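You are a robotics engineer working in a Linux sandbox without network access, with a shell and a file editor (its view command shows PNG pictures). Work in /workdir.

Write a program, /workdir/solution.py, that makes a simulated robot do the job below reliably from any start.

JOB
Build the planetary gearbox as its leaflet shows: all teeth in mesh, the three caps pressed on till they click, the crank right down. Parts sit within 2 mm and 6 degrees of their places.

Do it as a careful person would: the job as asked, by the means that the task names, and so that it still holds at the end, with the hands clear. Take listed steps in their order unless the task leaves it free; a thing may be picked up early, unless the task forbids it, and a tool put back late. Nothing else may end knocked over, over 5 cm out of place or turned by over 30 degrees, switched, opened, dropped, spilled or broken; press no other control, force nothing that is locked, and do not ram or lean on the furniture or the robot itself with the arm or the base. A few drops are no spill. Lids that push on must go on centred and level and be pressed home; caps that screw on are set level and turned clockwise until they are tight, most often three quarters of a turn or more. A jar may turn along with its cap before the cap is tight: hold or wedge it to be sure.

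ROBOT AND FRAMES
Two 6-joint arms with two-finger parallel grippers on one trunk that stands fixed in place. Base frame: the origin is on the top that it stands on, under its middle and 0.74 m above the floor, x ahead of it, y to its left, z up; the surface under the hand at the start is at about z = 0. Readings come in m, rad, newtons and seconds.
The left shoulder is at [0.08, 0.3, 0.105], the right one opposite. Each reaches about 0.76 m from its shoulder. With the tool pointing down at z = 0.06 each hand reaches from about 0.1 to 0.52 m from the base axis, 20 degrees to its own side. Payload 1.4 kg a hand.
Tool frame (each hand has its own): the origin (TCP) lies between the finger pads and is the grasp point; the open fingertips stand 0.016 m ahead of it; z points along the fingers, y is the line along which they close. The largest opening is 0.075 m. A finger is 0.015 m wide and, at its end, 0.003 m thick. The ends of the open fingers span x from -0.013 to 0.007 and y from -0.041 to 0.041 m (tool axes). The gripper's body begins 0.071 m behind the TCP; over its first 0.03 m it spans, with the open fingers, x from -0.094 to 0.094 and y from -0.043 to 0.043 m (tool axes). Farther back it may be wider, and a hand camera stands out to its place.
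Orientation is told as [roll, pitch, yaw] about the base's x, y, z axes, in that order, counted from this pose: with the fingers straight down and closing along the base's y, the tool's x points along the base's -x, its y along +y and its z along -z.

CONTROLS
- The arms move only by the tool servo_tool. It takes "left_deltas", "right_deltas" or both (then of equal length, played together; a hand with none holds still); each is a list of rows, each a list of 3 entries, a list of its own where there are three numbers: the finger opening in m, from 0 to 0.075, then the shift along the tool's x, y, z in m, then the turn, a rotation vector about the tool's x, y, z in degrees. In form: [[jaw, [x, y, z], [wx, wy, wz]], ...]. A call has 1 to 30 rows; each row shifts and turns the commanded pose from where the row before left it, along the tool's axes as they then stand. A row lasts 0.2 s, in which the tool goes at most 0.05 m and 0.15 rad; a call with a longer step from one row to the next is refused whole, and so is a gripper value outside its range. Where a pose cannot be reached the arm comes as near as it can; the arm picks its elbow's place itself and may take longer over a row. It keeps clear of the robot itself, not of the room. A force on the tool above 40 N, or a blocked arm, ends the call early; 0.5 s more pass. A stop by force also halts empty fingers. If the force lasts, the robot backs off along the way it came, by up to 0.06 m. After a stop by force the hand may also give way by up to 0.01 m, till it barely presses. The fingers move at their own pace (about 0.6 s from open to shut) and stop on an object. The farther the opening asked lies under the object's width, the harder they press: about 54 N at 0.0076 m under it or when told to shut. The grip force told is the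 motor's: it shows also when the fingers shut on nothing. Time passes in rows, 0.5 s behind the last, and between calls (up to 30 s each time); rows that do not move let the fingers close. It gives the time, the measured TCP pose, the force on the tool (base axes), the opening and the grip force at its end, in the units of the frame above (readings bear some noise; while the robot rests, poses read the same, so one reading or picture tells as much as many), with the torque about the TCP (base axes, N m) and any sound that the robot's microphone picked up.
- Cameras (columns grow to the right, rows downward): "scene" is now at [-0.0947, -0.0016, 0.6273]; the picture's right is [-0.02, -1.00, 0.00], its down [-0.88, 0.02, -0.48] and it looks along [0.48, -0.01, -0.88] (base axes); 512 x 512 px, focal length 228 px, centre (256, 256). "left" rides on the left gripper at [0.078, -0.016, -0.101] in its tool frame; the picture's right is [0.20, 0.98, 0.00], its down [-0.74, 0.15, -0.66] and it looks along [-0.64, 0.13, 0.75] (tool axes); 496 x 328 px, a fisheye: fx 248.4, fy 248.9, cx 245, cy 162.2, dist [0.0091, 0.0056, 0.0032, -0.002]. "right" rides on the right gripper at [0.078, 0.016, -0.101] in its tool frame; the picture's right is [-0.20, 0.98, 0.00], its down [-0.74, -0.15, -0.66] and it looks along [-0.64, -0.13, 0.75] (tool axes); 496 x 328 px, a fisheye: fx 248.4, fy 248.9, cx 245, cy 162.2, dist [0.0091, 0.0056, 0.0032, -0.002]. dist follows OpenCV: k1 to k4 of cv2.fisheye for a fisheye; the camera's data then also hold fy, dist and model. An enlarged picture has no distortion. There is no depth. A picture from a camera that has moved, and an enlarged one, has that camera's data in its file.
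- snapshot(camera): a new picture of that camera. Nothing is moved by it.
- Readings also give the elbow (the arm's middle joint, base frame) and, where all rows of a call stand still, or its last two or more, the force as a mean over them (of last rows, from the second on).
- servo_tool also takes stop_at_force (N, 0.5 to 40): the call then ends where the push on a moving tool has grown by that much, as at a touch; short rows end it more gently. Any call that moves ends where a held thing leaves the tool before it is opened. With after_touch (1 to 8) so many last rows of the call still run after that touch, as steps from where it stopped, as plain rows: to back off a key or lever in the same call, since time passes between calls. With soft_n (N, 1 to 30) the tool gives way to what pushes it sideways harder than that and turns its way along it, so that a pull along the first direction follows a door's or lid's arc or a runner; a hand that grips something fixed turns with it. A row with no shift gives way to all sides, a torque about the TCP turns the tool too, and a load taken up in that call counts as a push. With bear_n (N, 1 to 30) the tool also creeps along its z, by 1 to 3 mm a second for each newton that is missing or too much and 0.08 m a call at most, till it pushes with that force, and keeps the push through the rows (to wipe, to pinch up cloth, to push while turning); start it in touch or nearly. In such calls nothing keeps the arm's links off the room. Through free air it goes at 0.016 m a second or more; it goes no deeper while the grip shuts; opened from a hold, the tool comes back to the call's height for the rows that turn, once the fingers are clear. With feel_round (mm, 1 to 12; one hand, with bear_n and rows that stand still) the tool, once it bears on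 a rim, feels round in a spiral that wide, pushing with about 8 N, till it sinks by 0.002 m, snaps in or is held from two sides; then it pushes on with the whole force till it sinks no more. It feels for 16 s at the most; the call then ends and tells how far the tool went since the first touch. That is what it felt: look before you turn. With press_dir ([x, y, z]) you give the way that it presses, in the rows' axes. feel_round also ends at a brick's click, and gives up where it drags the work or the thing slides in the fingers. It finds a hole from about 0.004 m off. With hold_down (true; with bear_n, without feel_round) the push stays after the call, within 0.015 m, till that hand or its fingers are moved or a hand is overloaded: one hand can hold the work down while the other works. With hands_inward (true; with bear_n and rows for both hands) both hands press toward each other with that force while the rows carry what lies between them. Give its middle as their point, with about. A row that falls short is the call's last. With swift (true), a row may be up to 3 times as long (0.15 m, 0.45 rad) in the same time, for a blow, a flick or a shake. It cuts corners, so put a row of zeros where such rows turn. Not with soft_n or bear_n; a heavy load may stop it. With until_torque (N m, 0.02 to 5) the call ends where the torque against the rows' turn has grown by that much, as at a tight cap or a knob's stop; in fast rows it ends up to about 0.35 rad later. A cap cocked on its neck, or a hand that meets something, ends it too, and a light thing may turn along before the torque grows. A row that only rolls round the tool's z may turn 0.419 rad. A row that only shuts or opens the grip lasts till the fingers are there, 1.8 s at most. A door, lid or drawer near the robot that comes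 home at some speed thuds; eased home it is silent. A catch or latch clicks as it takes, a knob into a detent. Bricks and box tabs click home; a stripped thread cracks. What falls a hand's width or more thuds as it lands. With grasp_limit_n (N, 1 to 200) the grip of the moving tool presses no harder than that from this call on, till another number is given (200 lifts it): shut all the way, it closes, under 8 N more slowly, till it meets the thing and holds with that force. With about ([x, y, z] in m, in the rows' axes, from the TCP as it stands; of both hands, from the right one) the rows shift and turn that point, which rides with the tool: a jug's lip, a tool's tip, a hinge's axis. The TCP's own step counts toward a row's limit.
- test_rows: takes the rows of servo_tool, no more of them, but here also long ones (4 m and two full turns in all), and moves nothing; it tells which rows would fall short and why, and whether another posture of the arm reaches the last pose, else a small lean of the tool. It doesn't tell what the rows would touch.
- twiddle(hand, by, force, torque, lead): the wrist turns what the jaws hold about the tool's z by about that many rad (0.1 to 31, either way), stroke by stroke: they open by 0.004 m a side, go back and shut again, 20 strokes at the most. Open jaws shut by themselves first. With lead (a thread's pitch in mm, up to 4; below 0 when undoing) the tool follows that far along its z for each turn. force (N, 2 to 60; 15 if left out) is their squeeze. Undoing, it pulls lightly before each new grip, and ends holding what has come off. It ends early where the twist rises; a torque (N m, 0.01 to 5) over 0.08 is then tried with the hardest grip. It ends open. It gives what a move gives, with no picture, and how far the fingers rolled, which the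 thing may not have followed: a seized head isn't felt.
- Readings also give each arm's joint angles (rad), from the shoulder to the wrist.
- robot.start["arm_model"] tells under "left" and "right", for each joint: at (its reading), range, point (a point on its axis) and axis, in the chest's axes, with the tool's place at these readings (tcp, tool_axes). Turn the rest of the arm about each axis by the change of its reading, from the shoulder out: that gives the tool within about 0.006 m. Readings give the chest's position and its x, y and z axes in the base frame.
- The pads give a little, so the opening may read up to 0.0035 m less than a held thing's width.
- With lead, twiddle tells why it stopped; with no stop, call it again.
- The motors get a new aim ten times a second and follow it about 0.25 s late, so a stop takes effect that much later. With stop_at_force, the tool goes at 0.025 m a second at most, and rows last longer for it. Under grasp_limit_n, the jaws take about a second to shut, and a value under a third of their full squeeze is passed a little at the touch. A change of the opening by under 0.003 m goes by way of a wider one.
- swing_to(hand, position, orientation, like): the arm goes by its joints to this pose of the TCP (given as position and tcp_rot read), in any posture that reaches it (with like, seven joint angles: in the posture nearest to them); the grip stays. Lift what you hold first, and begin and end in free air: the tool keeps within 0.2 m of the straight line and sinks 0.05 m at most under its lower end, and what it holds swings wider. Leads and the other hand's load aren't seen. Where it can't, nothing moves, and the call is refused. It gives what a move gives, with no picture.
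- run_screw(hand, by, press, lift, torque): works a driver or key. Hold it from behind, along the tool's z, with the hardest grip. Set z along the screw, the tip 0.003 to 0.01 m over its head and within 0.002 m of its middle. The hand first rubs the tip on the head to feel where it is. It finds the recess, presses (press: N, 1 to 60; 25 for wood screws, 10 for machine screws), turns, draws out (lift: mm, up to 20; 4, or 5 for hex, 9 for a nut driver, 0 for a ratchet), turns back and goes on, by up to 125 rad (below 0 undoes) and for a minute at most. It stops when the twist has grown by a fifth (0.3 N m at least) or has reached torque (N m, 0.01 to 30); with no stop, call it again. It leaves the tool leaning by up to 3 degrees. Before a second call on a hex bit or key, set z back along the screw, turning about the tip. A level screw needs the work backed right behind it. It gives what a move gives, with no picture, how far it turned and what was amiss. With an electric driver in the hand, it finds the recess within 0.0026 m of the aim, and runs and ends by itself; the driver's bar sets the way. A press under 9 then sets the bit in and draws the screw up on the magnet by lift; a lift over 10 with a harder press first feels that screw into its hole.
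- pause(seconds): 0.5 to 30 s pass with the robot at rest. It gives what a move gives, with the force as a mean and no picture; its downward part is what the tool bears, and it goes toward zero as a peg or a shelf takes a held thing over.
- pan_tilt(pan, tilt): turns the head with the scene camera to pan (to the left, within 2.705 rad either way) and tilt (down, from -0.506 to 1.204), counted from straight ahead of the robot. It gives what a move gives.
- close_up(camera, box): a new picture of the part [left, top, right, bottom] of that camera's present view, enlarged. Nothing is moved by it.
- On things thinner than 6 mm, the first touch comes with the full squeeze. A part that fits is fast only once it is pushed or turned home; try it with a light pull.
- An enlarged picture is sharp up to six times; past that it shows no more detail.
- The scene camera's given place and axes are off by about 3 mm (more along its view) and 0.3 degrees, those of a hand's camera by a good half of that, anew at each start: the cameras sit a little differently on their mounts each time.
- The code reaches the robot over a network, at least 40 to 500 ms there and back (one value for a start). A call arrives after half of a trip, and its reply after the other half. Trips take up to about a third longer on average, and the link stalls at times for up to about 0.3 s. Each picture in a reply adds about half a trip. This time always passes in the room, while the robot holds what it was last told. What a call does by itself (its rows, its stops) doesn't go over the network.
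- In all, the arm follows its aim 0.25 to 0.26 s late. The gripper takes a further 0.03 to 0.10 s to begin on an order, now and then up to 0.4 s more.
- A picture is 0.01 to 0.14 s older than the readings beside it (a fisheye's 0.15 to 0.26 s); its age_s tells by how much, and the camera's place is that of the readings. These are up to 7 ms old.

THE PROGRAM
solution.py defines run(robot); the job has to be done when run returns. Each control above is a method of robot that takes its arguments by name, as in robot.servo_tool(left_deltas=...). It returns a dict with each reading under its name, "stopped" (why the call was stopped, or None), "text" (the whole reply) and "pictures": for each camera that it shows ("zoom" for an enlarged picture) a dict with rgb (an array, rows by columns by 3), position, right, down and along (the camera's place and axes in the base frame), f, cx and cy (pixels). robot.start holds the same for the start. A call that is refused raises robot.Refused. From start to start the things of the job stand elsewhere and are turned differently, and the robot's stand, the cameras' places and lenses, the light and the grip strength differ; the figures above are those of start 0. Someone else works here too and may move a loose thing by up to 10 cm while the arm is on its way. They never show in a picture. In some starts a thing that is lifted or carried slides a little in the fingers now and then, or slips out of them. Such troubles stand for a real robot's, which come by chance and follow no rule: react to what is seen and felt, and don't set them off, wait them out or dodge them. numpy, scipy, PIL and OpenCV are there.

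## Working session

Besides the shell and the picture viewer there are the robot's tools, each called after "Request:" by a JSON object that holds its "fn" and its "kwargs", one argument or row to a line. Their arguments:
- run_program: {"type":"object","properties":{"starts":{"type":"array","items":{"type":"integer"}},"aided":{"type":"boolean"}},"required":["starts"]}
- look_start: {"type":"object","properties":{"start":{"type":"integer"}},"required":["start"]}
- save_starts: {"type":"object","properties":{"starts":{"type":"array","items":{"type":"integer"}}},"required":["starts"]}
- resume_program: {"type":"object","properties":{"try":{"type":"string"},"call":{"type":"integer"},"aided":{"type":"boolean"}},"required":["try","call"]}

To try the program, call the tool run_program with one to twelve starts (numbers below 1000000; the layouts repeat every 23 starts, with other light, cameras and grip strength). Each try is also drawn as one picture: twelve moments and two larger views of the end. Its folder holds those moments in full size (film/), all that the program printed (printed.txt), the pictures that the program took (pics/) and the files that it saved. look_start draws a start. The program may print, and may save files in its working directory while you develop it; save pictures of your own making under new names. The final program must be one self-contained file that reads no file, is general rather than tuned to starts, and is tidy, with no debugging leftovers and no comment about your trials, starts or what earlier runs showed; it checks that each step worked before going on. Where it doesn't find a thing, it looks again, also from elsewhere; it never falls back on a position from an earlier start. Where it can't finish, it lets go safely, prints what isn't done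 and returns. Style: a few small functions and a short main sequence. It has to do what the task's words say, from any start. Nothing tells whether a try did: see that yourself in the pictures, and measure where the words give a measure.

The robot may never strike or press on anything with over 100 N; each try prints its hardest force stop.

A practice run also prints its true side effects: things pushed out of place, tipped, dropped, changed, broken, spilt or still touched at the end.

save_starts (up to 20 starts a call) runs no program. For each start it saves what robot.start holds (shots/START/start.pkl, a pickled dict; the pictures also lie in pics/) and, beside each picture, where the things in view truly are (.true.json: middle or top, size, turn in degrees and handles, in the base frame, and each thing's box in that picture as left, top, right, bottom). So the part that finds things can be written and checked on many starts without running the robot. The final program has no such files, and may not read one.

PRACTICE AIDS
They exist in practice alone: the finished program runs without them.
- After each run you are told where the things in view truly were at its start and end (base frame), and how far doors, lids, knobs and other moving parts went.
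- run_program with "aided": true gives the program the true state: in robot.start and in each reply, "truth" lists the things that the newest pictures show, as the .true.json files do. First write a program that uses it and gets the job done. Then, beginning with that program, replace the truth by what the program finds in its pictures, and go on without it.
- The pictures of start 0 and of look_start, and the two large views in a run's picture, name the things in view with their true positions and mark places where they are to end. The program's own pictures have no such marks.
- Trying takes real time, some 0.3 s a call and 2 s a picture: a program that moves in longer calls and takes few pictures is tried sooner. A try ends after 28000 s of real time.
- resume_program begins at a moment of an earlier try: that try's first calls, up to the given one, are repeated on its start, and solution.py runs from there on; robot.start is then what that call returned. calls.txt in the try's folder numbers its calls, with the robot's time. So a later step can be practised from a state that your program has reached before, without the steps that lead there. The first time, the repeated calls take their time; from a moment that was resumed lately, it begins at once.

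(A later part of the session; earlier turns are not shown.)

Request:
{"fn": "run_program", "kwargs": {
  "starts": [94,95,96,97,98,99,100,103,115,116,124,125],
  "aided": true
}}

```text
start 94: the program ran to its end; ended at 685 s after 658 calls; force stops 0; side effects: none; picture: runs/027_start94/film.png
truly, at the start (base frame, m): gearbox base middle [0.26, -0.273, 0.023], turned -59.0 degrees; red-sealed bearing middle [0.227, -0.426, 0.022], turned -90.0 degrees; ring gear middle [0.384, -0.021, 0.007], turned -67.0 degrees; planet gear middle [0.185, -0.133, 0.007], turned -76.0 degrees; planet gear middle [0.238, -0.028, 0.007], turned -71.0 degrees; planet gear middle [0.127, -0.003, 0.007], turned 4.0 degrees; sun gear middle [0.282, -0.568, 0.027], turned 57.0 degrees; three-armed carrier middle [0.36, -0.458, 0.022], turned -82.0 degrees; crank middle [0.397, -0.303, 0.017], turned 95.0 degrees; post cap middle [0.443, -0.197, 0.007], turned 124.0 degrees; post cap middle [0.405, -0.211, 0.007], turned 63.0 degrees; post cap middle [0.357, -0.141, 0.007], turned 148.0 degrees; slatted cowl middle [0.36, 0.285, 0.01], turned -90.0 degrees; cooling fan middle [0.345, 0.385, 0.005], turned -90.0 degrees; printhead leaflet middle [0.559, 0.31, 0.133], turned -90.0 degrees; thumb nut middle [0.33, 0.185, 0.015], turned -90.0 degrees
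truly, at the end (base frame, m): gearbox base middle [0.264, -0.27, 0.023], turned -60.0 degrees; ring gear middle [0.264, -0.27, 0.024], turned -84.0 degrees; planet gear middle [0.293, -0.253, 0.024], turned -97.0 degrees; planet gear middle [0.235, -0.253, 0.024], turned -94.0 degrees; planet gear middle [0.264, -0.304, 0.024], turned -70.0 degrees; sun gear middle [0.263, -0.269, 0.037], turned 95.0 degrees; three-armed carrier middle [0.275, -0.263, 0.034], turned -60.0 degrees; crank middle [0.243, -0.258, 0.067], turned 151.0 degrees; post cap middle [0.264, -0.303, 0.043], turned 56.0 degrees; post cap middle [0.293, -0.252, 0.043], turned 75.0 degrees; new hotend middle [0.232, 0.508, 0.024], turned -90.0 degrees; hotend rest middle [0.225, 0.48, 0.012], turned -90.0 degrees; burnt hotend middle [0.232, 0.452, 0.024], turned -90.0 degrees; hotend clamp middle [0.34, 0.47, 0.007], turned -90.0 degrees; cooling fan middle [0.345, 0.385, 0.005], turned -90.0 degrees; black-sealed bearing middle [0.005, -0.753, 0.022], turned -90.0 degrees
The gearbox is built.

start 95: the program ran to its end; ended at 702 s after 676 calls; force stops 0; side effects: none; picture: runs/027_start95/film.png
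truly, at the start (base frame, m): gearbox base middle [0.29, -0.26, 0.023], turned -90.0 degrees; ring gear middle [0.396, -0.059, 0.007], turned -80.0 degrees; planet gear middle [0.176, -0.144, 0.007], turned -31.0 degrees; planet gear middle [0.273, -0.074, 0.007], turned -45.0 degrees; planet gear middle [0.125, -0.068, 0.007], turned -149.0 degrees; sun gear middle [0.184, -0.553, 0.014], turned -35.0 degrees; three-armed carrier middle [0.292, -0.428, 0.022], turned -87.0 degrees; crank middle [0.436, -0.368, 0.017], turned -74.0 degrees; post cap middle [0.466, -0.288, 0.007], turned 3.0 degrees; post cap middle [0.427, -0.202, 0.007], turned -18.0 degrees; post cap middle [0.421, -0.289, 0.007], turned -94.0 degrees; slatted cowl middle [0.36, 0.285, 0.01], turned -90.0 degrees; cooling fan middle [0.345, 0.385, 0.005], turned -90.0 degrees; printhead leaflet middle [0.559, 0.31, 0.133], turned -90.0 degrees; thumb nut middle [0.33, 0.185, 0.015], turned -90.0 degrees; thumb nut middle [0.33, 0.125, 0.015], turned -90.0 degrees
truly, at the end (base frame, m): gearbox base middle [0.297, -0.262, 0.023], turned -90.0 degrees; ring gear middle [0.296, -0.261, 0.024], turned -44.0 degrees; planet gear middle [0.331, -0.262, 0.024], turned -52.0 degrees; planet gear middle [0.28, -0.232, 0.024], turned -52.0 degrees; planet gear middle [0.28, -0.291, 0.024], turned -172.0 degrees; sun gear middle [0.297, -0.261, 0.037], turned -177.0 degrees; three-armed carrier middle [0.31, -0.261, 0.034], turned -90.0 degrees; crank middle [0.32, -0.261, 0.067], turned 2.0 degrees; post cap middle [0.28, -0.291, 0.043], turned 79.0 degrees; post cap middle [0.28, -0.232, 0.043], turned -67.0 degrees; new hotend middle [0.232, 0.508, 0.024], turned -90.0 degrees; hotend rest middle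 [0.225, 0.48, 0.012], turned -90.0 degrees; burnt hotend middle [0.232, 0.452, 0.024], turned -90.0 degrees; hotend clamp middle [0.34, 0.47, 0.007], turned -90.0 degrees; cooling fan middle [0.345, 0.385, 0.005], turned -90.0 degrees; black-sealed bearing middle [0.005, -0.753, 0.022], turned -90.0 degrees
The gearbox is built.

start 96: the program ran to its end; ended at 1164 s after 808 calls; force stops 0; side effects: none; picture: runs/027_start96/film.png
truly, at the start (base frame, m): gearbox base middle [0.264, -0.268, 0.023], turned -87.0 degrees; red-sealed bearing middle [0.235, -0.455, 0.022], turned -82.0 degrees; ring gear middle [0.34, -0.034, 0.007], turned 91.0 degrees; planet gear middle [0.129, -0.208, 0.007], turned 77.0 degrees; planet gear middle [0.234, -0.092, 0.007], turned 108.0 degrees; planet gear middle [0.177, 0.014, 0.007], turned -173.0 degrees; sun gear middle [0.297, -0.606, 0.014], turned 10.0 degrees; three-armed carrier middle [0.371, -0.469, 0.022], turned -74.0 degrees; crank middle [0.431, -0.364, 0.017], turned -10.0 degrees; post cap middle [0.439, -0.297, 0.007], turned -28.0 degrees; post cap middle [0.449, -0.193, 0.007], turned -112.0 degrees; post cap middle [0.424, -0.129, 0.007], turned 159.0 degrees; slatted cowl middle [0.36, 0.285, 0.01], turned -90.0 degrees; cooling fan middle [0.345, 0.385, 0.005], turned -90.0 degrees; printhead leaflet middle [0.559, 0.31, 0.133], turned -90.0 degrees; thumb nut middle [0.33, 0.185, 0.015], turned -90.0 degrees
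truly, at the end (base frame, m): gearbox base middle [0.27, -0.267, 0.023], turned -87.0 degrees; ring gear middle [0.27, -0.267, 0.024], turned 89.0 degrees; planet gear middle [0.304, -0.265, 0.024], turned 75.0 degrees; planet gear middle [0.251, -0.238, 0.024], turned 124.0 degrees; planet gear middle [0.255, -0.297, 0.024], turned 148.0 degrees; sun gear middle [0.27, -0.267, 0.037], turned 63.0 degrees; three-armed carrier middle [0.283, -0.266, 0.034], turned -87.0 degrees; crank middle [0.293, -0.265, 0.067], turned 3.0 degrees; post cap middle [0.252, -0.238, 0.043], turned 178.0 degrees; post cap middle [0.255, -0.297, 0.043], turned 70.0 degrees; new hotend middle [0.232, 0.508, 0.024], turned -90.0 degrees; hotend rest middle [0.225, 0.48, 0.012], turned -90.0 degrees; burnt hotend middle [0.232, 0.452, 0.024], turned -90.0 degrees; hotend clamp middle [0.34, 0.47, 0.007], turned -90.0 degrees; cooling fan middle [0.345, 0.385, 0.005], turned -90.0 degrees; black-sealed bearing middle [0.005, -0.753, 0.022], turned -90.0 degrees
Fitting the sun gear: the left arm stopped: out of reach.
The gearbox is built.

start 97: the program ran to its end; ended at 873 s after 764 calls; force stops 0; side effects: none; picture: runs/027_start97/film.png
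truly, at the start (base frame, m): gearbox base middle [0.189, 0.026, 0.023], turned -51.0 degrees; red-sealed bearing middle [0.241, -0.147, 0.022], turned -91.0 degrees; ring gear middle [0.373, 0.242, 0.007], turned -75.0 degrees; planet gear middle [0.18, 0.174, 0.007], turned -80.0 degrees; planet gear middle [0.255, 0.192, 0.007], turned -80.0 degrees; planet gear middle [0.201, 0.284, 0.007], turned 105.0 degrees; sun gear middle [0.133, -0.161, 0.027], turned -15.0 degrees; three-armed carrier middle [0.373, -0.181, 0.022], turned -83.0 degrees; crank middle [0.345, 0.069, 0.017], turned -119.0 degrees; post cap middle [0.358, 0.139, 0.007], turned -144.0 degrees; post cap middle [0.41, 0.086, 0.007], turned 108.0 degrees; post cap middle [0.382, -0.061, 0.007], turned -110.0 degrees; thumb nut middle [0.33, 0.425, 0.015], turned -90.0 degrees; gearbox parts board middle [0.318, -0.182, 0.012], turned -91.0 degrees; thumb nut middle [0.33, 0.485, 0.015], turned -90.0 degrees; reject tray middle [0.22, 0.435, 0.013], turned -90.0 degrees
truly, at the end (base frame, m): gearbox base middle [0.196, 0.022, 0.023], turned -52.0 degrees; ring gear middle [0.196, 0.022, 0.024], turned 159.0 degrees; planet gear middle [0.222, 0.043, 0.024], turned -103.0 degrees; planet gear middle [0.164, 0.035, 0.024], turned -103.0 degrees; planet gear middle [0.201, -0.012, 0.024], turned -28.0 degrees; sun gear middle [0.195, 0.022, 0.037], turned 34.0 degrees; three-armed carrier middle [0.206, 0.03, 0.034], turned -52.0 degrees; crank middle [0.198, 0.0, 0.067], turned -84.0 degrees; post cap middle [0.222, 0.043, 0.043], turned -77.0 degrees; post cap middle [0.2, -0.011, 0.043], turned 99.0 degrees; post cap middle [0.165, 0.035, 0.043], turned -104.0 degrees; thumb nut middle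 [0.33, 0.485, 0.015], turned -90.0 degrees; slatted cowl middle [0.36, 0.585, 0.01], turned -90.0 degrees; reject tray middle [0.22, 0.435, 0.013], turned -90.0 degrees; thumb nut middle [0.33, 0.425, 0.015], turned -90.0 degrees; cooling fan middle [0.345, 0.685, 0.005], turned -90.0 degrees
Fitting the planet gear: the planet gear is not where it was.
The gearbox is built.

start 98: the program ran to its end; ended at 1074 s after 798 calls; force stops 0; side effects: none; picture: runs/027_start98/film.png
truly, at the start (base frame, m): gearbox base middle [0.303, -0.224, 0.023], turned -84.0 degrees; red-sealed bearing middle [0.231, -0.427, 0.022], turned -85.0 degrees; ring gear middle [0.384, -0.032, 0.007], turned -84.0 degrees; planet gear middle [0.169, -0.211, 0.007], turned 107.0 degrees; planet gear middle [0.213, -0.056, 0.007], turned -18.0 degrees; planet gear middle [0.101, -0.091, 0.007], turned 9.0 degrees; sun gear middle [0.155, -0.485, 0.027], turned -27.0 degrees; three-armed carrier middle [0.366, -0.447, 0.022], turned -77.0 degrees; crank middle [0.471, -0.374, 0.017], turned -84.0 degrees; post cap middle [0.456, -0.125, 0.007], turned 172.0 degrees; post cap middle [0.423, -0.208, 0.007], turned 68.0 degrees; post cap middle [0.415, -0.157, 0.007], turned -86.0 degrees; slatted cowl middle [0.36, 0.285, 0.01], turned -90.0 degrees; cooling fan middle [0.345, 0.385, 0.005], turned -90.0 degrees; printhead leaflet middle [0.559, 0.31, 0.133], turned -90.0 degrees; thumb nut middle [0.33, 0.185, 0.015], turned -90.0 degrees
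truly, at the end (base frame, m): gearbox base middle [0.307, -0.227, 0.023], turned -82.0 degrees; red-sealed bearing middle [0.307, -0.227, 0.013], turned -47.0 degrees; ring gear middle [0.307, -0.227, 0.024], turned -104.0 degrees; planet gear middle [0.341, -0.222, 0.024], turned 128.0 degrees; planet gear middle [0.287, -0.2, 0.024], turned -41.0 degrees; planet gear middle [0.295, -0.258, 0.024], turned -17.0 degrees; sun gear middle [0.308, -0.227, 0.037], turned -52.0 degrees; three-armed carrier middle [0.32, -0.225, 0.034], turned -82.0 degrees; crank middle [0.331, -0.224, 0.067], turned 7.0 degrees; post cap middle [0.295, -0.258, 0.043], turned 71.0 degrees; post cap middle [0.287, -0.2, 0.043], turned -63.0 degrees; new hotend middle [0.232, 0.508, 0.024], turned -90.0 degrees; hotend rest middle [0.225, 0.48, 0.012], turned -90.0 degrees; burnt hotend middle [0.232, 0.452, 0.024], turned -90.0 degrees; hotend clamp middle [0.34, 0.47, 0.007], turned -90.0 degrees; cooling fan middle [0.345, 0.385, 0.005], turned -90.0 degrees
Fitting the ring gear: the right arm stopped: stopped in row 9 (right hand): the held thing left the tool; the commanded pose is now the measured one.
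Fitting the planet gear: the right arm stopped: stopped in row 6 (right hand): the held thing left the tool; the commanded pose is now the measured one.
Fitting the sun gear: the right arm stopped: stopped in row 15 (right hand): the held thing left the tool; the commanded pose is now the measured one.
The gearbox is built.

start 99: the program ran to its end; ended at 866 s after 660 calls; force stops 0; side effects: none; picture: runs/027_start99/film.png
truly, at the start (base frame, m): gearbox base middle [0.266, -0.242, 0.023], turned -89.0 degrees; red-sealed bearing middle [0.191, -0.428, 0.022], turned -84.0 degrees; ring gear middle [0.385, -0.048, 0.007], turned 18.0 degrees; planet gear middle [0.152, -0.084, 0.007], turned -161.0 degrees; planet gear middle [0.127, -0.163, 0.007], turned -149.0 degrees; planet gear middle [0.257, -0.047, 0.007], turned -51.0 degrees; sun gear middle [0.257, -0.57, 0.027], turned 35.0 degrees; three-armed carrier middle [0.326, -0.448, 0.022], turned -76.0 degrees; crank middle [0.424, -0.315, 0.017], turned -43.0 degrees; post cap middle [0.445, -0.157, 0.007], turned -106.0 degrees; post cap middle [0.387, -0.236, 0.007], turned 132.0 degrees; post cap middle [0.439, -0.225, 0.007], turned 146.0 degrees; slatted cowl middle [0.36, 0.285, 0.01], turned -90.0 degrees; cooling fan middle [0.345, 0.385, 0.005], turned -90.0 degrees; printhead leaflet middle [0.559, 0.31, 0.133], turned -90.0 degrees; thumb nut middle [0.33, 0.185, 0.015], turned -90.0 degrees
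truly, at the end (base frame, m): gearbox base middle [0.268, -0.251, 0.023], turned -90.0 degrees; red-sealed bearing middle [0.268, -0.251, 0.013], turned -24.0 degrees; ring gear middle [0.268, -0.25, 0.024], turned 41.0 degrees; planet gear middle [0.251, -0.222, 0.024], turned -172.0 degrees; planet gear middle [0.302, -0.251, 0.024], turned -171.0 degrees; planet gear middle [0.252, -0.28, 0.024], turned -54.0 degrees; sun gear middle [0.269, -0.251, 0.037], turned 65.0 degrees; three-armed carrier middle [0.282, -0.251, 0.034], turned -90.0 degrees; crank middle [0.293, -0.251, 0.067], turned 1.0 degrees; post cap middle [0.252, -0.28, 0.043], turned -135.0 degrees; post cap middle [0.251, -0.222, 0.043], turned 132.0 degrees; new hotend middle [0.232, 0.508, 0.024], turned -90.0 degrees; hotend rest middle [0.225, 0.48, 0.012], turned -90.0 degrees; burnt hotend middle [0.232, 0.452, 0.024], turned -90.0 degrees; hotend clamp middle [0.34, 0.47, 0.007], turned -90.0 degrees; cooling fan middle [0.345, 0.385, 0.005], turned -90.0 degrees
Fitting the cap: the cap is not where it was.
The gearbox is built.

start 100: the program ran to its end; ended at 733 s after 677 calls; force stops 0; side effects: none; picture: runs/027_start100/film.png
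truly, at the start (base frame, m): gearbox base middle [0.293, -0.231, 0.023], turned 0.0 degrees; red-sealed bearing middle [0.155, -0.449, 0.022], turned -94.0 degrees; ring gear middle [0.398, -0.06, 0.007], turned 28.0 degrees; planet gear middle [0.147, -0.167, 0.007], turned 97.0 degrees; planet gear middle [0.232, -0.098, 0.007], turned 106.0 degrees; planet gear middle [0.147, -0.036, 0.007], turned 63.0 degrees; sun gear middle [0.346, -0.356, 0.027], turned 153.0 degrees; three-armed carrier middle [0.286, -0.489, 0.022], turned -86.0 degrees; crank middle [0.445, -0.37, 0.017], turned -174.0 degrees; post cap middle [0.476, -0.314, 0.007], turned -28.0 degrees; post cap middle [0.451, -0.228, 0.007], turned -69.0 degrees; post cap middle [0.413, -0.295, 0.007], turned 41.0 degrees; slatted cowl middle [0.36, 0.285, 0.01], turned -90.0 degrees; cooling fan middle [0.345, 0.385, 0.005], turned -90.0 degrees; printhead leaflet middle [0.559, 0.31, 0.133], turned -90.0 degrees; thumb nut middle [0.33, 0.185, 0.015], turned -90.0 degrees
truly, at the end (base frame, m): gearbox base middle [0.296, -0.227, 0.023], turned 1.0 degrees; ring gear middle [0.296, -0.227, 0.024], turned 62.0 degrees; planet gear middle [0.267, -0.244, 0.024], turned 84.0 degrees; planet gear middle [0.296, -0.193, 0.024], turned 156.0 degrees; planet gear middle [0.325, -0.243, 0.024], turned 59.0 degrees; sun gear middle [0.295, -0.227, 0.037], turned 158.0 degrees; three-armed carrier middle [0.307, -0.233, 0.034], turned -119.0 degrees; crank middle [0.275, -0.24, 0.067], turned -148.0 degrees; post cap middle [0.325, -0.243, 0.043], turned 31.0 degrees; post cap middle [0.295, -0.193, 0.043], turned 163.0 degrees; new hotend middle [0.232, 0.508, 0.024], turned -90.0 degrees; hotend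 rest middle [0.225, 0.48, 0.012], turned -90.0 degrees; burnt hotend middle [0.232, 0.452, 0.024], turned -90.0 degrees; hotend clamp middle [0.34, 0.47, 0.007], turned -90.0 degrees; cooling fan middle [0.345, 0.385, 0.005], turned -90.0 degrees; black-sealed bearing middle [0.005, -0.753, 0.022], turned -90.0 degrees
The gearbox is built.

start 103: the program ran to its end; ended at 860 s after 644 calls; force stops 0; side effects: none; picture: runs/027_start103/film.png
truly, at the start (base frame, m): gearbox base middle [0.264, -0.193, 0.023], turned -99.0 degrees; red-sealed bearing middle [0.227, -0.326, 0.022], turned -90.0 degrees; ring gear middle [0.409, 0.042, 0.007], turned -166.0 degrees; planet gear middle [0.105, -0.155, 0.007], turned -75.0 degrees; planet gear middle [0.174, -0.029, 0.007], turned 127.0 degrees; planet gear middle [0.271, 0.077, 0.007], turned 17.0 degrees; sun gear middle [0.348, -0.455, 0.027], turned 61.0 degrees; three-armed carrier middle [0.36, -0.358, 0.022], turned -82.0 degrees; crank middle [0.408, -0.233, 0.017], turned -48.0 degrees; post cap middle [0.374, -0.141, 0.007], turned 72.0 degrees; post cap middle [0.479, -0.101, 0.007], turned 77.0 degrees; post cap middle [0.434, -0.165, 0.007], turned 28.0 degrees; thumb nut middle [0.33, 0.285, 0.015], turned -90.0 degrees; thumb nut middle [0.33, 0.225, 0.015], turned -90.0 degrees; slatted cowl middle [0.36, 0.385, 0.01], turned -90.0 degrees; gearbox parts board middle [0.305, -0.36, 0.012], turned -90.0 degrees
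truly, at the end (base frame, m): gearbox base middle [0.267, -0.194, 0.023], turned -100.0 degrees; ring gear middle [0.266, -0.194, 0.024], turned -119.0 degrees; planet gear middle [0.3, -0.2, 0.024], turned -77.0 degrees; planet gear middle [0.255, -0.162, 0.024], turned 141.0 degrees; planet gear middle [0.245, -0.22, 0.024], turned -6.0 degrees; sun gear middle [0.268, -0.194, 0.037], turned 44.0 degrees; three-armed carrier middle [0.28, -0.196, 0.034], turned -100.0 degrees; crank middle [0.291, -0.198, 0.067], turned -11.0 degrees; post cap middle [0.245, -0.219, 0.043], turned -37.0 degrees; post cap middle [0.256, -0.162, 0.043], turned 31.0 degrees; burnt hotend middle [0.232, 0.552, 0.024], turned -90.0 degrees; hotend rest middle [0.225, 0.58, 0.012], turned -90.0 degrees; hotend clamp middle [0.34, 0.57, 0.007], turned -90.0 degrees; cooling fan middle [0.345, 0.485, 0.005], turned -90.0 degrees; black-sealed bearing middle [0.005, -0.653, 0.022], turned -90.0 degrees; slatted cowl middle [0.36, 0.385, 0.01], turned -90.0 degrees
The gearbox is built.

start 115: the program ran to its end; ended at 1178 s after 743 calls; force stops 0; side effects: none; picture: runs/027_start115/film.png
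truly, at the start (base frame, m): gearbox base middle [0.24, -0.063, 0.023], turned -105.0 degrees; red-sealed bearing middle [0.294, -0.247, 0.022], turned -79.0 degrees; ring gear middle [0.422, 0.123, 0.007], turned -81.0 degrees; planet gear middle [0.205, 0.071, 0.007], turned -161.0 degrees; planet gear middle [0.224, 0.162, 0.007], turned -74.0 degrees; planet gear middle [0.097, 0.141, 0.007], turned 34.0 degrees; sun gear middle [0.237, -0.236, 0.025], turned -102.0 degrees; three-armed carrier middle [0.43, -0.252, 0.022], turned -71.0 degrees; crank middle [0.431, -0.133, 0.017], turned 154.0 degrees; post cap middle [0.357, -0.024, 0.007], turned -100.0 degrees; post cap middle [0.472, 0.022, 0.007], turned 52.0 degrees; post cap middle [0.41, -0.001, 0.007], turned -124.0 degrees; thumb nut middle [0.33, 0.325, 0.015], turned -90.0 degrees; gearbox parts board middle [0.377, -0.265, 0.012], turned -79.0 degrees; thumb nut middle [0.33, 0.385, 0.015], turned -90.0 degrees; reject tray middle [0.22, 0.335, 0.013], turned -90.0 degrees
truly, at the end (base frame, m): gearbox base middle [0.241, -0.075, 0.023], turned -105.0 degrees; ring gear middle [0.241, -0.076, 0.024], turned -124.0 degrees; planet gear middle [0.274, -0.084, 0.024], turned 159.0 degrees; planet gear middle [0.233, -0.043, 0.024], turned -54.0 degrees; planet gear middle [0.217, -0.099, 0.024], turned 63.0 degrees; sun gear middle [0.241, -0.076, 0.037], turned -83.0 degrees; three-armed carrier middle [0.254, -0.079, 0.034], turned -105.0 degrees; crank middle [0.224, -0.092, 0.068], turned -137.0 degrees; post cap middle [0.274, -0.084, 0.043], turned -101.0 degrees; post cap middle [0.217, -0.099, 0.043], turned 4.0 degrees; post cap middle [0.233, -0.042, 0.043], turned -107.0 degrees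; cooling fan middle [0.345, 0.585, 0.005], turned -90.0 degrees; black-sealed bearing middle [0.005, -0.553, 0.022], turned -90.0 degrees; slatted cowl middle [0.36, 0.485, 0.01], turned -90.0 degrees; hotend rest middle [0.225, 0.68, 0.012], turned -90.0 degrees; hotend clamp middle [0.34, 0.67, 0.007], turned -90.0 degrees
Fitting the ring gear: no hand gets above the ring gear.
Fitting the planet gear: the planet gear is not where it was.
The gearbox is built.

start 116: the program ran to its end; ended at 1370 s after 660 calls; force stops 0; side effects: roller leaflet was pushed out of place; picture: runs/027_start116/film.png
truly, at the start (base frame, m): gearbox base middle [0.163, 0.026, 0.023], turned -141.0 degrees; red-sealed bearing middle [0.241, -0.19, 0.022], turned -70.0 degrees; ring gear middle [0.389, 0.295, 0.007], turned 170.0 degrees; planet gear middle [0.306, 0.146, 0.007], turned -101.0 degrees; planet gear middle [0.135, 0.204, 0.007], turned -135.0 degrees; planet gear middle [0.25, 0.326, 0.007], turned 32.0 degrees; sun gear middle [0.153, -0.187, 0.027], turned 149.0 degrees; three-armed carrier middle [0.377, -0.176, 0.022], turned -62.0 degrees; crank middle [0.313, 0.032, 0.017], turned -44.0 degrees; post cap middle [0.442, 0.165, 0.007], turned -170.0 degrees; post cap middle [0.457, -0.016, 0.007], turned 87.0 degrees; post cap middle [0.413, -0.043, 0.007], turned -125.0 degrees; gearbox parts board middle [0.326, -0.196, 0.012], turned -70.0 degrees; thumb nut middle [0.33, 0.425, 0.015], turned -90.0 degrees; thumb nut middle [0.33, 0.485, 0.015], turned -90.0 degrees; reject tray middle [0.22, 0.435, 0.013], turned -90.0 degrees
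truly, at the end (base frame, m): gearbox base middle [0.164, 0.026, 0.023], turned -141.0 degrees; red-sealed bearing middle [0.164, 0.026, 0.013], turned -35.0 degrees; ring gear middle [0.163, 0.026, 0.024], turned 54.0 degrees; planet gear middle [0.185, 0.0, 0.024], turned -143.0 degrees; planet gear middle [0.068, 0.174, 0.007], turned -134.0 degrees; planet gear middle [0.176, 0.057, 0.024], turned -22.0 degrees; sun gear middle [0.153, -0.187, 0.027], turned 149.0 degrees; three-armed carrier middle [0.377, -0.176, 0.022], turned -62.0 degrees; crank middle [0.313, 0.032, 0.017], turned -44.0 degrees; post cap middle [0.442, 0.165, 0.007], turned -170.0 degrees; post cap middle [0.457, -0.016, 0.007], turned 87.0 degrees; post cap middle [0.413, -0.043, 0.007], turned -125.0 degrees; slatted cowl middle [0.36, 0.585, 0.01], turned -90.0 degrees; thumb nut middle [0.33, 0.485, 0.015], turned -90.0 degrees; cooling fan middle [0.345, 0.685, 0.005], turned -90.0 degrees; reject tray middle [0.22, 0.435, 0.013], turned -90.0 degrees
Fitting the planet gear: the planet gear is not where it was.
Fitting the planet gear: the right arm stopped: out of reach.
Fitting the planet gear: the right arm stopped: out of reach.
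Fitting the planet gear: the right arm stopped: out of reach.
Fitting the planet gear: the right arm stopped: out of reach.
Fitting the planet gear: the right arm stopped: out of reach.
Fitting the planet gear: the right arm stopped: out of reach.
Fitting the planet gear: the right arm stopped: out of reach.
Fitting the planet gear: the right arm stopped: out of reach.
Fitting the planet gear: the left arm stopped: stopped in row 4 (left hand): the arm was blocked (arm near the robot's body); the commanded pose is now the measured one.
Fitting the planet gear: the left arm stopped: out of reach.
Not fitted: planet gear, sun gear, carrier, cap, cap, cap, crank

start 124: the program ran to its end; ended at 956 s after 690 calls; force stops 0; side effects: none; picture: runs/027_start124/film.png
truly, at the start (base frame, m): gearbox base middle [0.146, -0.124, 0.023], turned -78.0 degrees; ring gear middle [0.33, 0.091, 0.007], turned -106.0 degrees; planet gear middle [0.19, 0.052, 0.007], turned -108.0 degrees; planet gear middle [0.21, 0.131, 0.007], turned -161.0 degrees; planet gear middle [0.022, 0.099, 0.007], turned 67.0 degrees; sun gear middle [0.24, -0.425, 0.027], turned -116.0 degrees; three-armed carrier middle [0.294, -0.312, 0.022], turned -89.0 degrees; crank middle [0.319, -0.176, 0.017], turned 177.0 degrees; post cap middle [0.262, -0.133, 0.007], turned -103.0 degrees; post cap middle [0.375, -0.028, 0.007], turned -112.0 degrees; thumb nut middle [0.28, 0.275, 0.015], turned -90.0 degrees; thumb nut middle [0.28, 0.335, 0.015], turned -90.0 degrees; gearbox parts board middle [0.24, -0.308, 0.012], turned -97.0 degrees; slatted cowl middle [0.31, 0.435, 0.01], turned -90.0 degrees; printhead leaflet middle [0.509, 0.46, 0.133], turned -90.0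 degrees; gearbox leaflet middle [0.565, -0.174, 0.133], turned -93.0 degrees
truly, at the end (base frame, m): gearbox base middle [0.149, -0.123, 0.023], turned -78.0 degrees; ring gear middle [0.149, -0.124, 0.024], turned -136.0 degrees; planet gear middle [0.182, -0.116, 0.024], turned 150.0 degrees; planet gear middle [0.138, -0.155, 0.024], turned 149.0 degrees; planet gear middle [0.126, -0.098, 0.024], turned 103.0 degrees; sun gear middle [0.149, -0.124, 0.037], turned -101.0 degrees; three-armed carrier middle [0.162, -0.121, 0.034], turned -78.0 degrees; crank middle [0.142, -0.147, 0.067], turned -106.0 degrees; post cap middle [0.182, -0.116, 0.043], turned -104.0 degrees; post cap middle [0.126, -0.098, 0.043], turned -93.0 degrees; post cap middle [0.139, -0.155, 0.043], turned -149.0 degrees; hotend clamp middle [0.29, 0.62, 0.007], turned -90.0 degrees; burnt hotend middle [0.182, 0.602, 0.024], turned -90.0 degrees; cooling fan middle [0.295, 0.535, 0.005], turned -90.0 degrees; new hotend middle [0.182, 0.658, 0.024], turned -90.0 degrees; hotend rest middle [0.175, 0.63, 0.012], turned -90.0 degrees
The gearbox is built.

start 125: the program ran to its end; ended at 1136 s after 810 calls; force stops 0; side effects: none; picture: runs/027_start125/film.png
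truly, at the start (base frame, m): gearbox base middle [0.232, 0.044, 0.023], turned -34.0 degrees; red-sealed bearing middle [0.224, -0.18, 0.022], turned -86.0 degrees; ring gear middle [0.357, 0.237, 0.007], turned -85.0 degrees; planet gear middle [0.166, 0.195, 0.007], turned 168.0 degrees; planet gear middle [0.23, 0.287, 0.007], turned -85.0 degrees; planet gear middle [0.365, 0.34, 0.007], turned 89.0 degrees; sun gear middle [0.256, -0.356, 0.014], turned 30.0 degrees; three-armed carrier middle [0.359, -0.204, 0.022], turned -78.0 degrees; crank middle [0.411, -0.055, 0.017], turned 38.0 degrees; post cap middle [0.464, 0.027, 0.007], turned 124.0 degrees; post cap middle [0.367, 0.023, 0.007], turned 151.0 degrees; post cap middle [0.39, 0.104, 0.007], turned -112.0 degrees; gearbox parts board middle [0.304, -0.209, 0.012], turned -86.0 degrees; thumb nut middle [0.33, 0.425, 0.015], turned -90.0 degrees; thumb nut middle [0.33, 0.485, 0.015], turned -90.0 degrees; reject tray middle [0.22, 0.435, 0.013], turned -90.0 degrees
truly, at the end (base frame, m): gearbox base middle [0.225, 0.043, 0.023], turned -33.0 degrees; red-sealed bearing middle [0.225, 0.042, 0.013], turned -62.0 degrees; ring gear middle [0.225, 0.043, 0.024], turned 154.0 degrees; planet gear middle [0.243, 0.071, 0.024], turned 112.0 degrees; planet gear middle [0.191, 0.044, 0.024], turned -106.0 degrees; planet gear middle [0.241, 0.013, 0.024], turned 62.0 degrees; sun gear middle [0.226, 0.043, 0.037], turned 171.0 degrees; three-armed carrier middle [0.232, 0.054, 0.034], turned -33.0 degrees; crank middle [0.239, 0.062, 0.067], turned 56.0 degrees; post cap middle [0.24, 0.013, 0.043], turned 73.0 degrees; post cap middle [0.244, 0.071, 0.043], turned 156.0 degrees; post cap middle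 [0.191, 0.045, 0.043], turned 154.0 degrees; slatted cowl middle [0.36, 0.585, 0.01], turned -90.0 degrees; thumb nut middle [0.33, 0.485, 0.015], turned -90.0 degrees; cooling fan middle [0.345, 0.685, 0.005], turned -90.0 degrees; black-sealed bearing middle [0.005, -0.517, 0.022], turned -90.0 degrees
Fitting the cap: the cap is not where it was.
The gearbox is built.
```

```bash
cd /workdir && ls src dev tools && wc -l src/*.py && ls runs | tail -14
```

```text
dev:
armchar.py
armchar2.py
b_all.py
b_all2.py
b_cap.py
b_scale.py
bench_fit.py
bundle.py
char2.py
char2a.py
char3.py
collect.py
common.py
geo2.py
geo_base.py
geo_finger.py
geo_parts.py
j.py
kin.py
lag.py
log.py
reach.py
reach2.py
resume.py
run1.py
run_sun.py
selfc.py
selfc2.py
selfc3.py
selfc4.py
selfc5.py
selfc6.py
selfc7.py
stitch.py
t1.py
t10.py
t11.py
t12.py
t13.py
t14.py
t15.py
t16.py
t17.py
t18.py
t19.py
t2.py
t20.py
t21.py
t22.py
t23.py
t24.py
t25.py
t26.py
t27.py
t28.py
t29.py
t3.py
t30.py
t31.py
t32.py
t4.py
t5.py
t6.py
t7.py
t8.py
t9.py
vis.py

src:
10_geometry.py
20_meshes.py
25_kinds.py
30_vision.py
35_find.py
50_kinematics.py
55_arm.py
60_bench.py
65_steps.py
70_plan.py
80_take.py
85_place.py
90_main.py

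tools:
brief.py
build.sh
mont.py
show.py
sits.py
sub.py
table.py
   82 src/10_geometry.py
  156 src/20_meshes.py
   57 src/25_kinds.py
  104 src/30_vision.py
  101 src/35_find.py
   36 src/50_kinematics.py
  248 src/55_arm.py
  196 src/60_bench.py
   56 src/65_steps.py
  142 src/70_plan.py
  122 src/80_take.py
  148 src/85_place.py
   56 src/90_main.py
 1504 total
026_start92
026_start93
027_start100
027_start103
027_start115
027_start116
027_start124
027_start125
027_start94
027_start95
027_start96
027_start97
027_start98
027_start99
```

```bash
cd /workdir && cat runs/027_start116/printed.txt | head -60; wc -l runs/027_start116/dev.txt; ls runs/027_start116
```

```text
Fitting the planet gear: the planet gear is not where it was.
Fitting the planet gear: the right arm stopped: out of reach.
Fitting the planet gear: the right arm stopped: out of reach.
Fitting the planet gear: the right arm stopped: out of reach.
Fitting the planet gear: the right arm stopped: out of reach.
Fitting the planet gear: the right arm stopped: out of reach.
Fitting the planet gear: the right arm stopped: out of reach.
Fitting the planet gear: the right arm stopped: out of reach.
Fitting the planet gear: the right arm stopped: out of reach.
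Fitting the planet gear: the left arm stopped: stopped in row 4 (left hand): the arm was blocked (arm near the robot's body); the commanded pose is now the measured one.
Fitting the planet gear: the left arm stopped: out of reach.
Not fitted: planet gear, sun gear, carrier, cap, cap, cap, crank
161 runs/027_start116/dev.txt
calls.txt
ckpt_138.pkl
ckpt_14.pkl
ckpt_195.pkl
ckpt_214.pkl
ckpt_236.pkl
ckpt_269.pkl
ckpt_332.pkl
ckpt_382.pkl
ckpt_422.pkl
ckpt_484.pkl
ckpt_534.pkl
ckpt_581.pkl
ckpt_607.pkl
ckpt_632.pkl
ckpt_651.pkl
dev.txt
film
film.png
looks.pkl
moves.pkl
pics
printed.txt
solution.py
```

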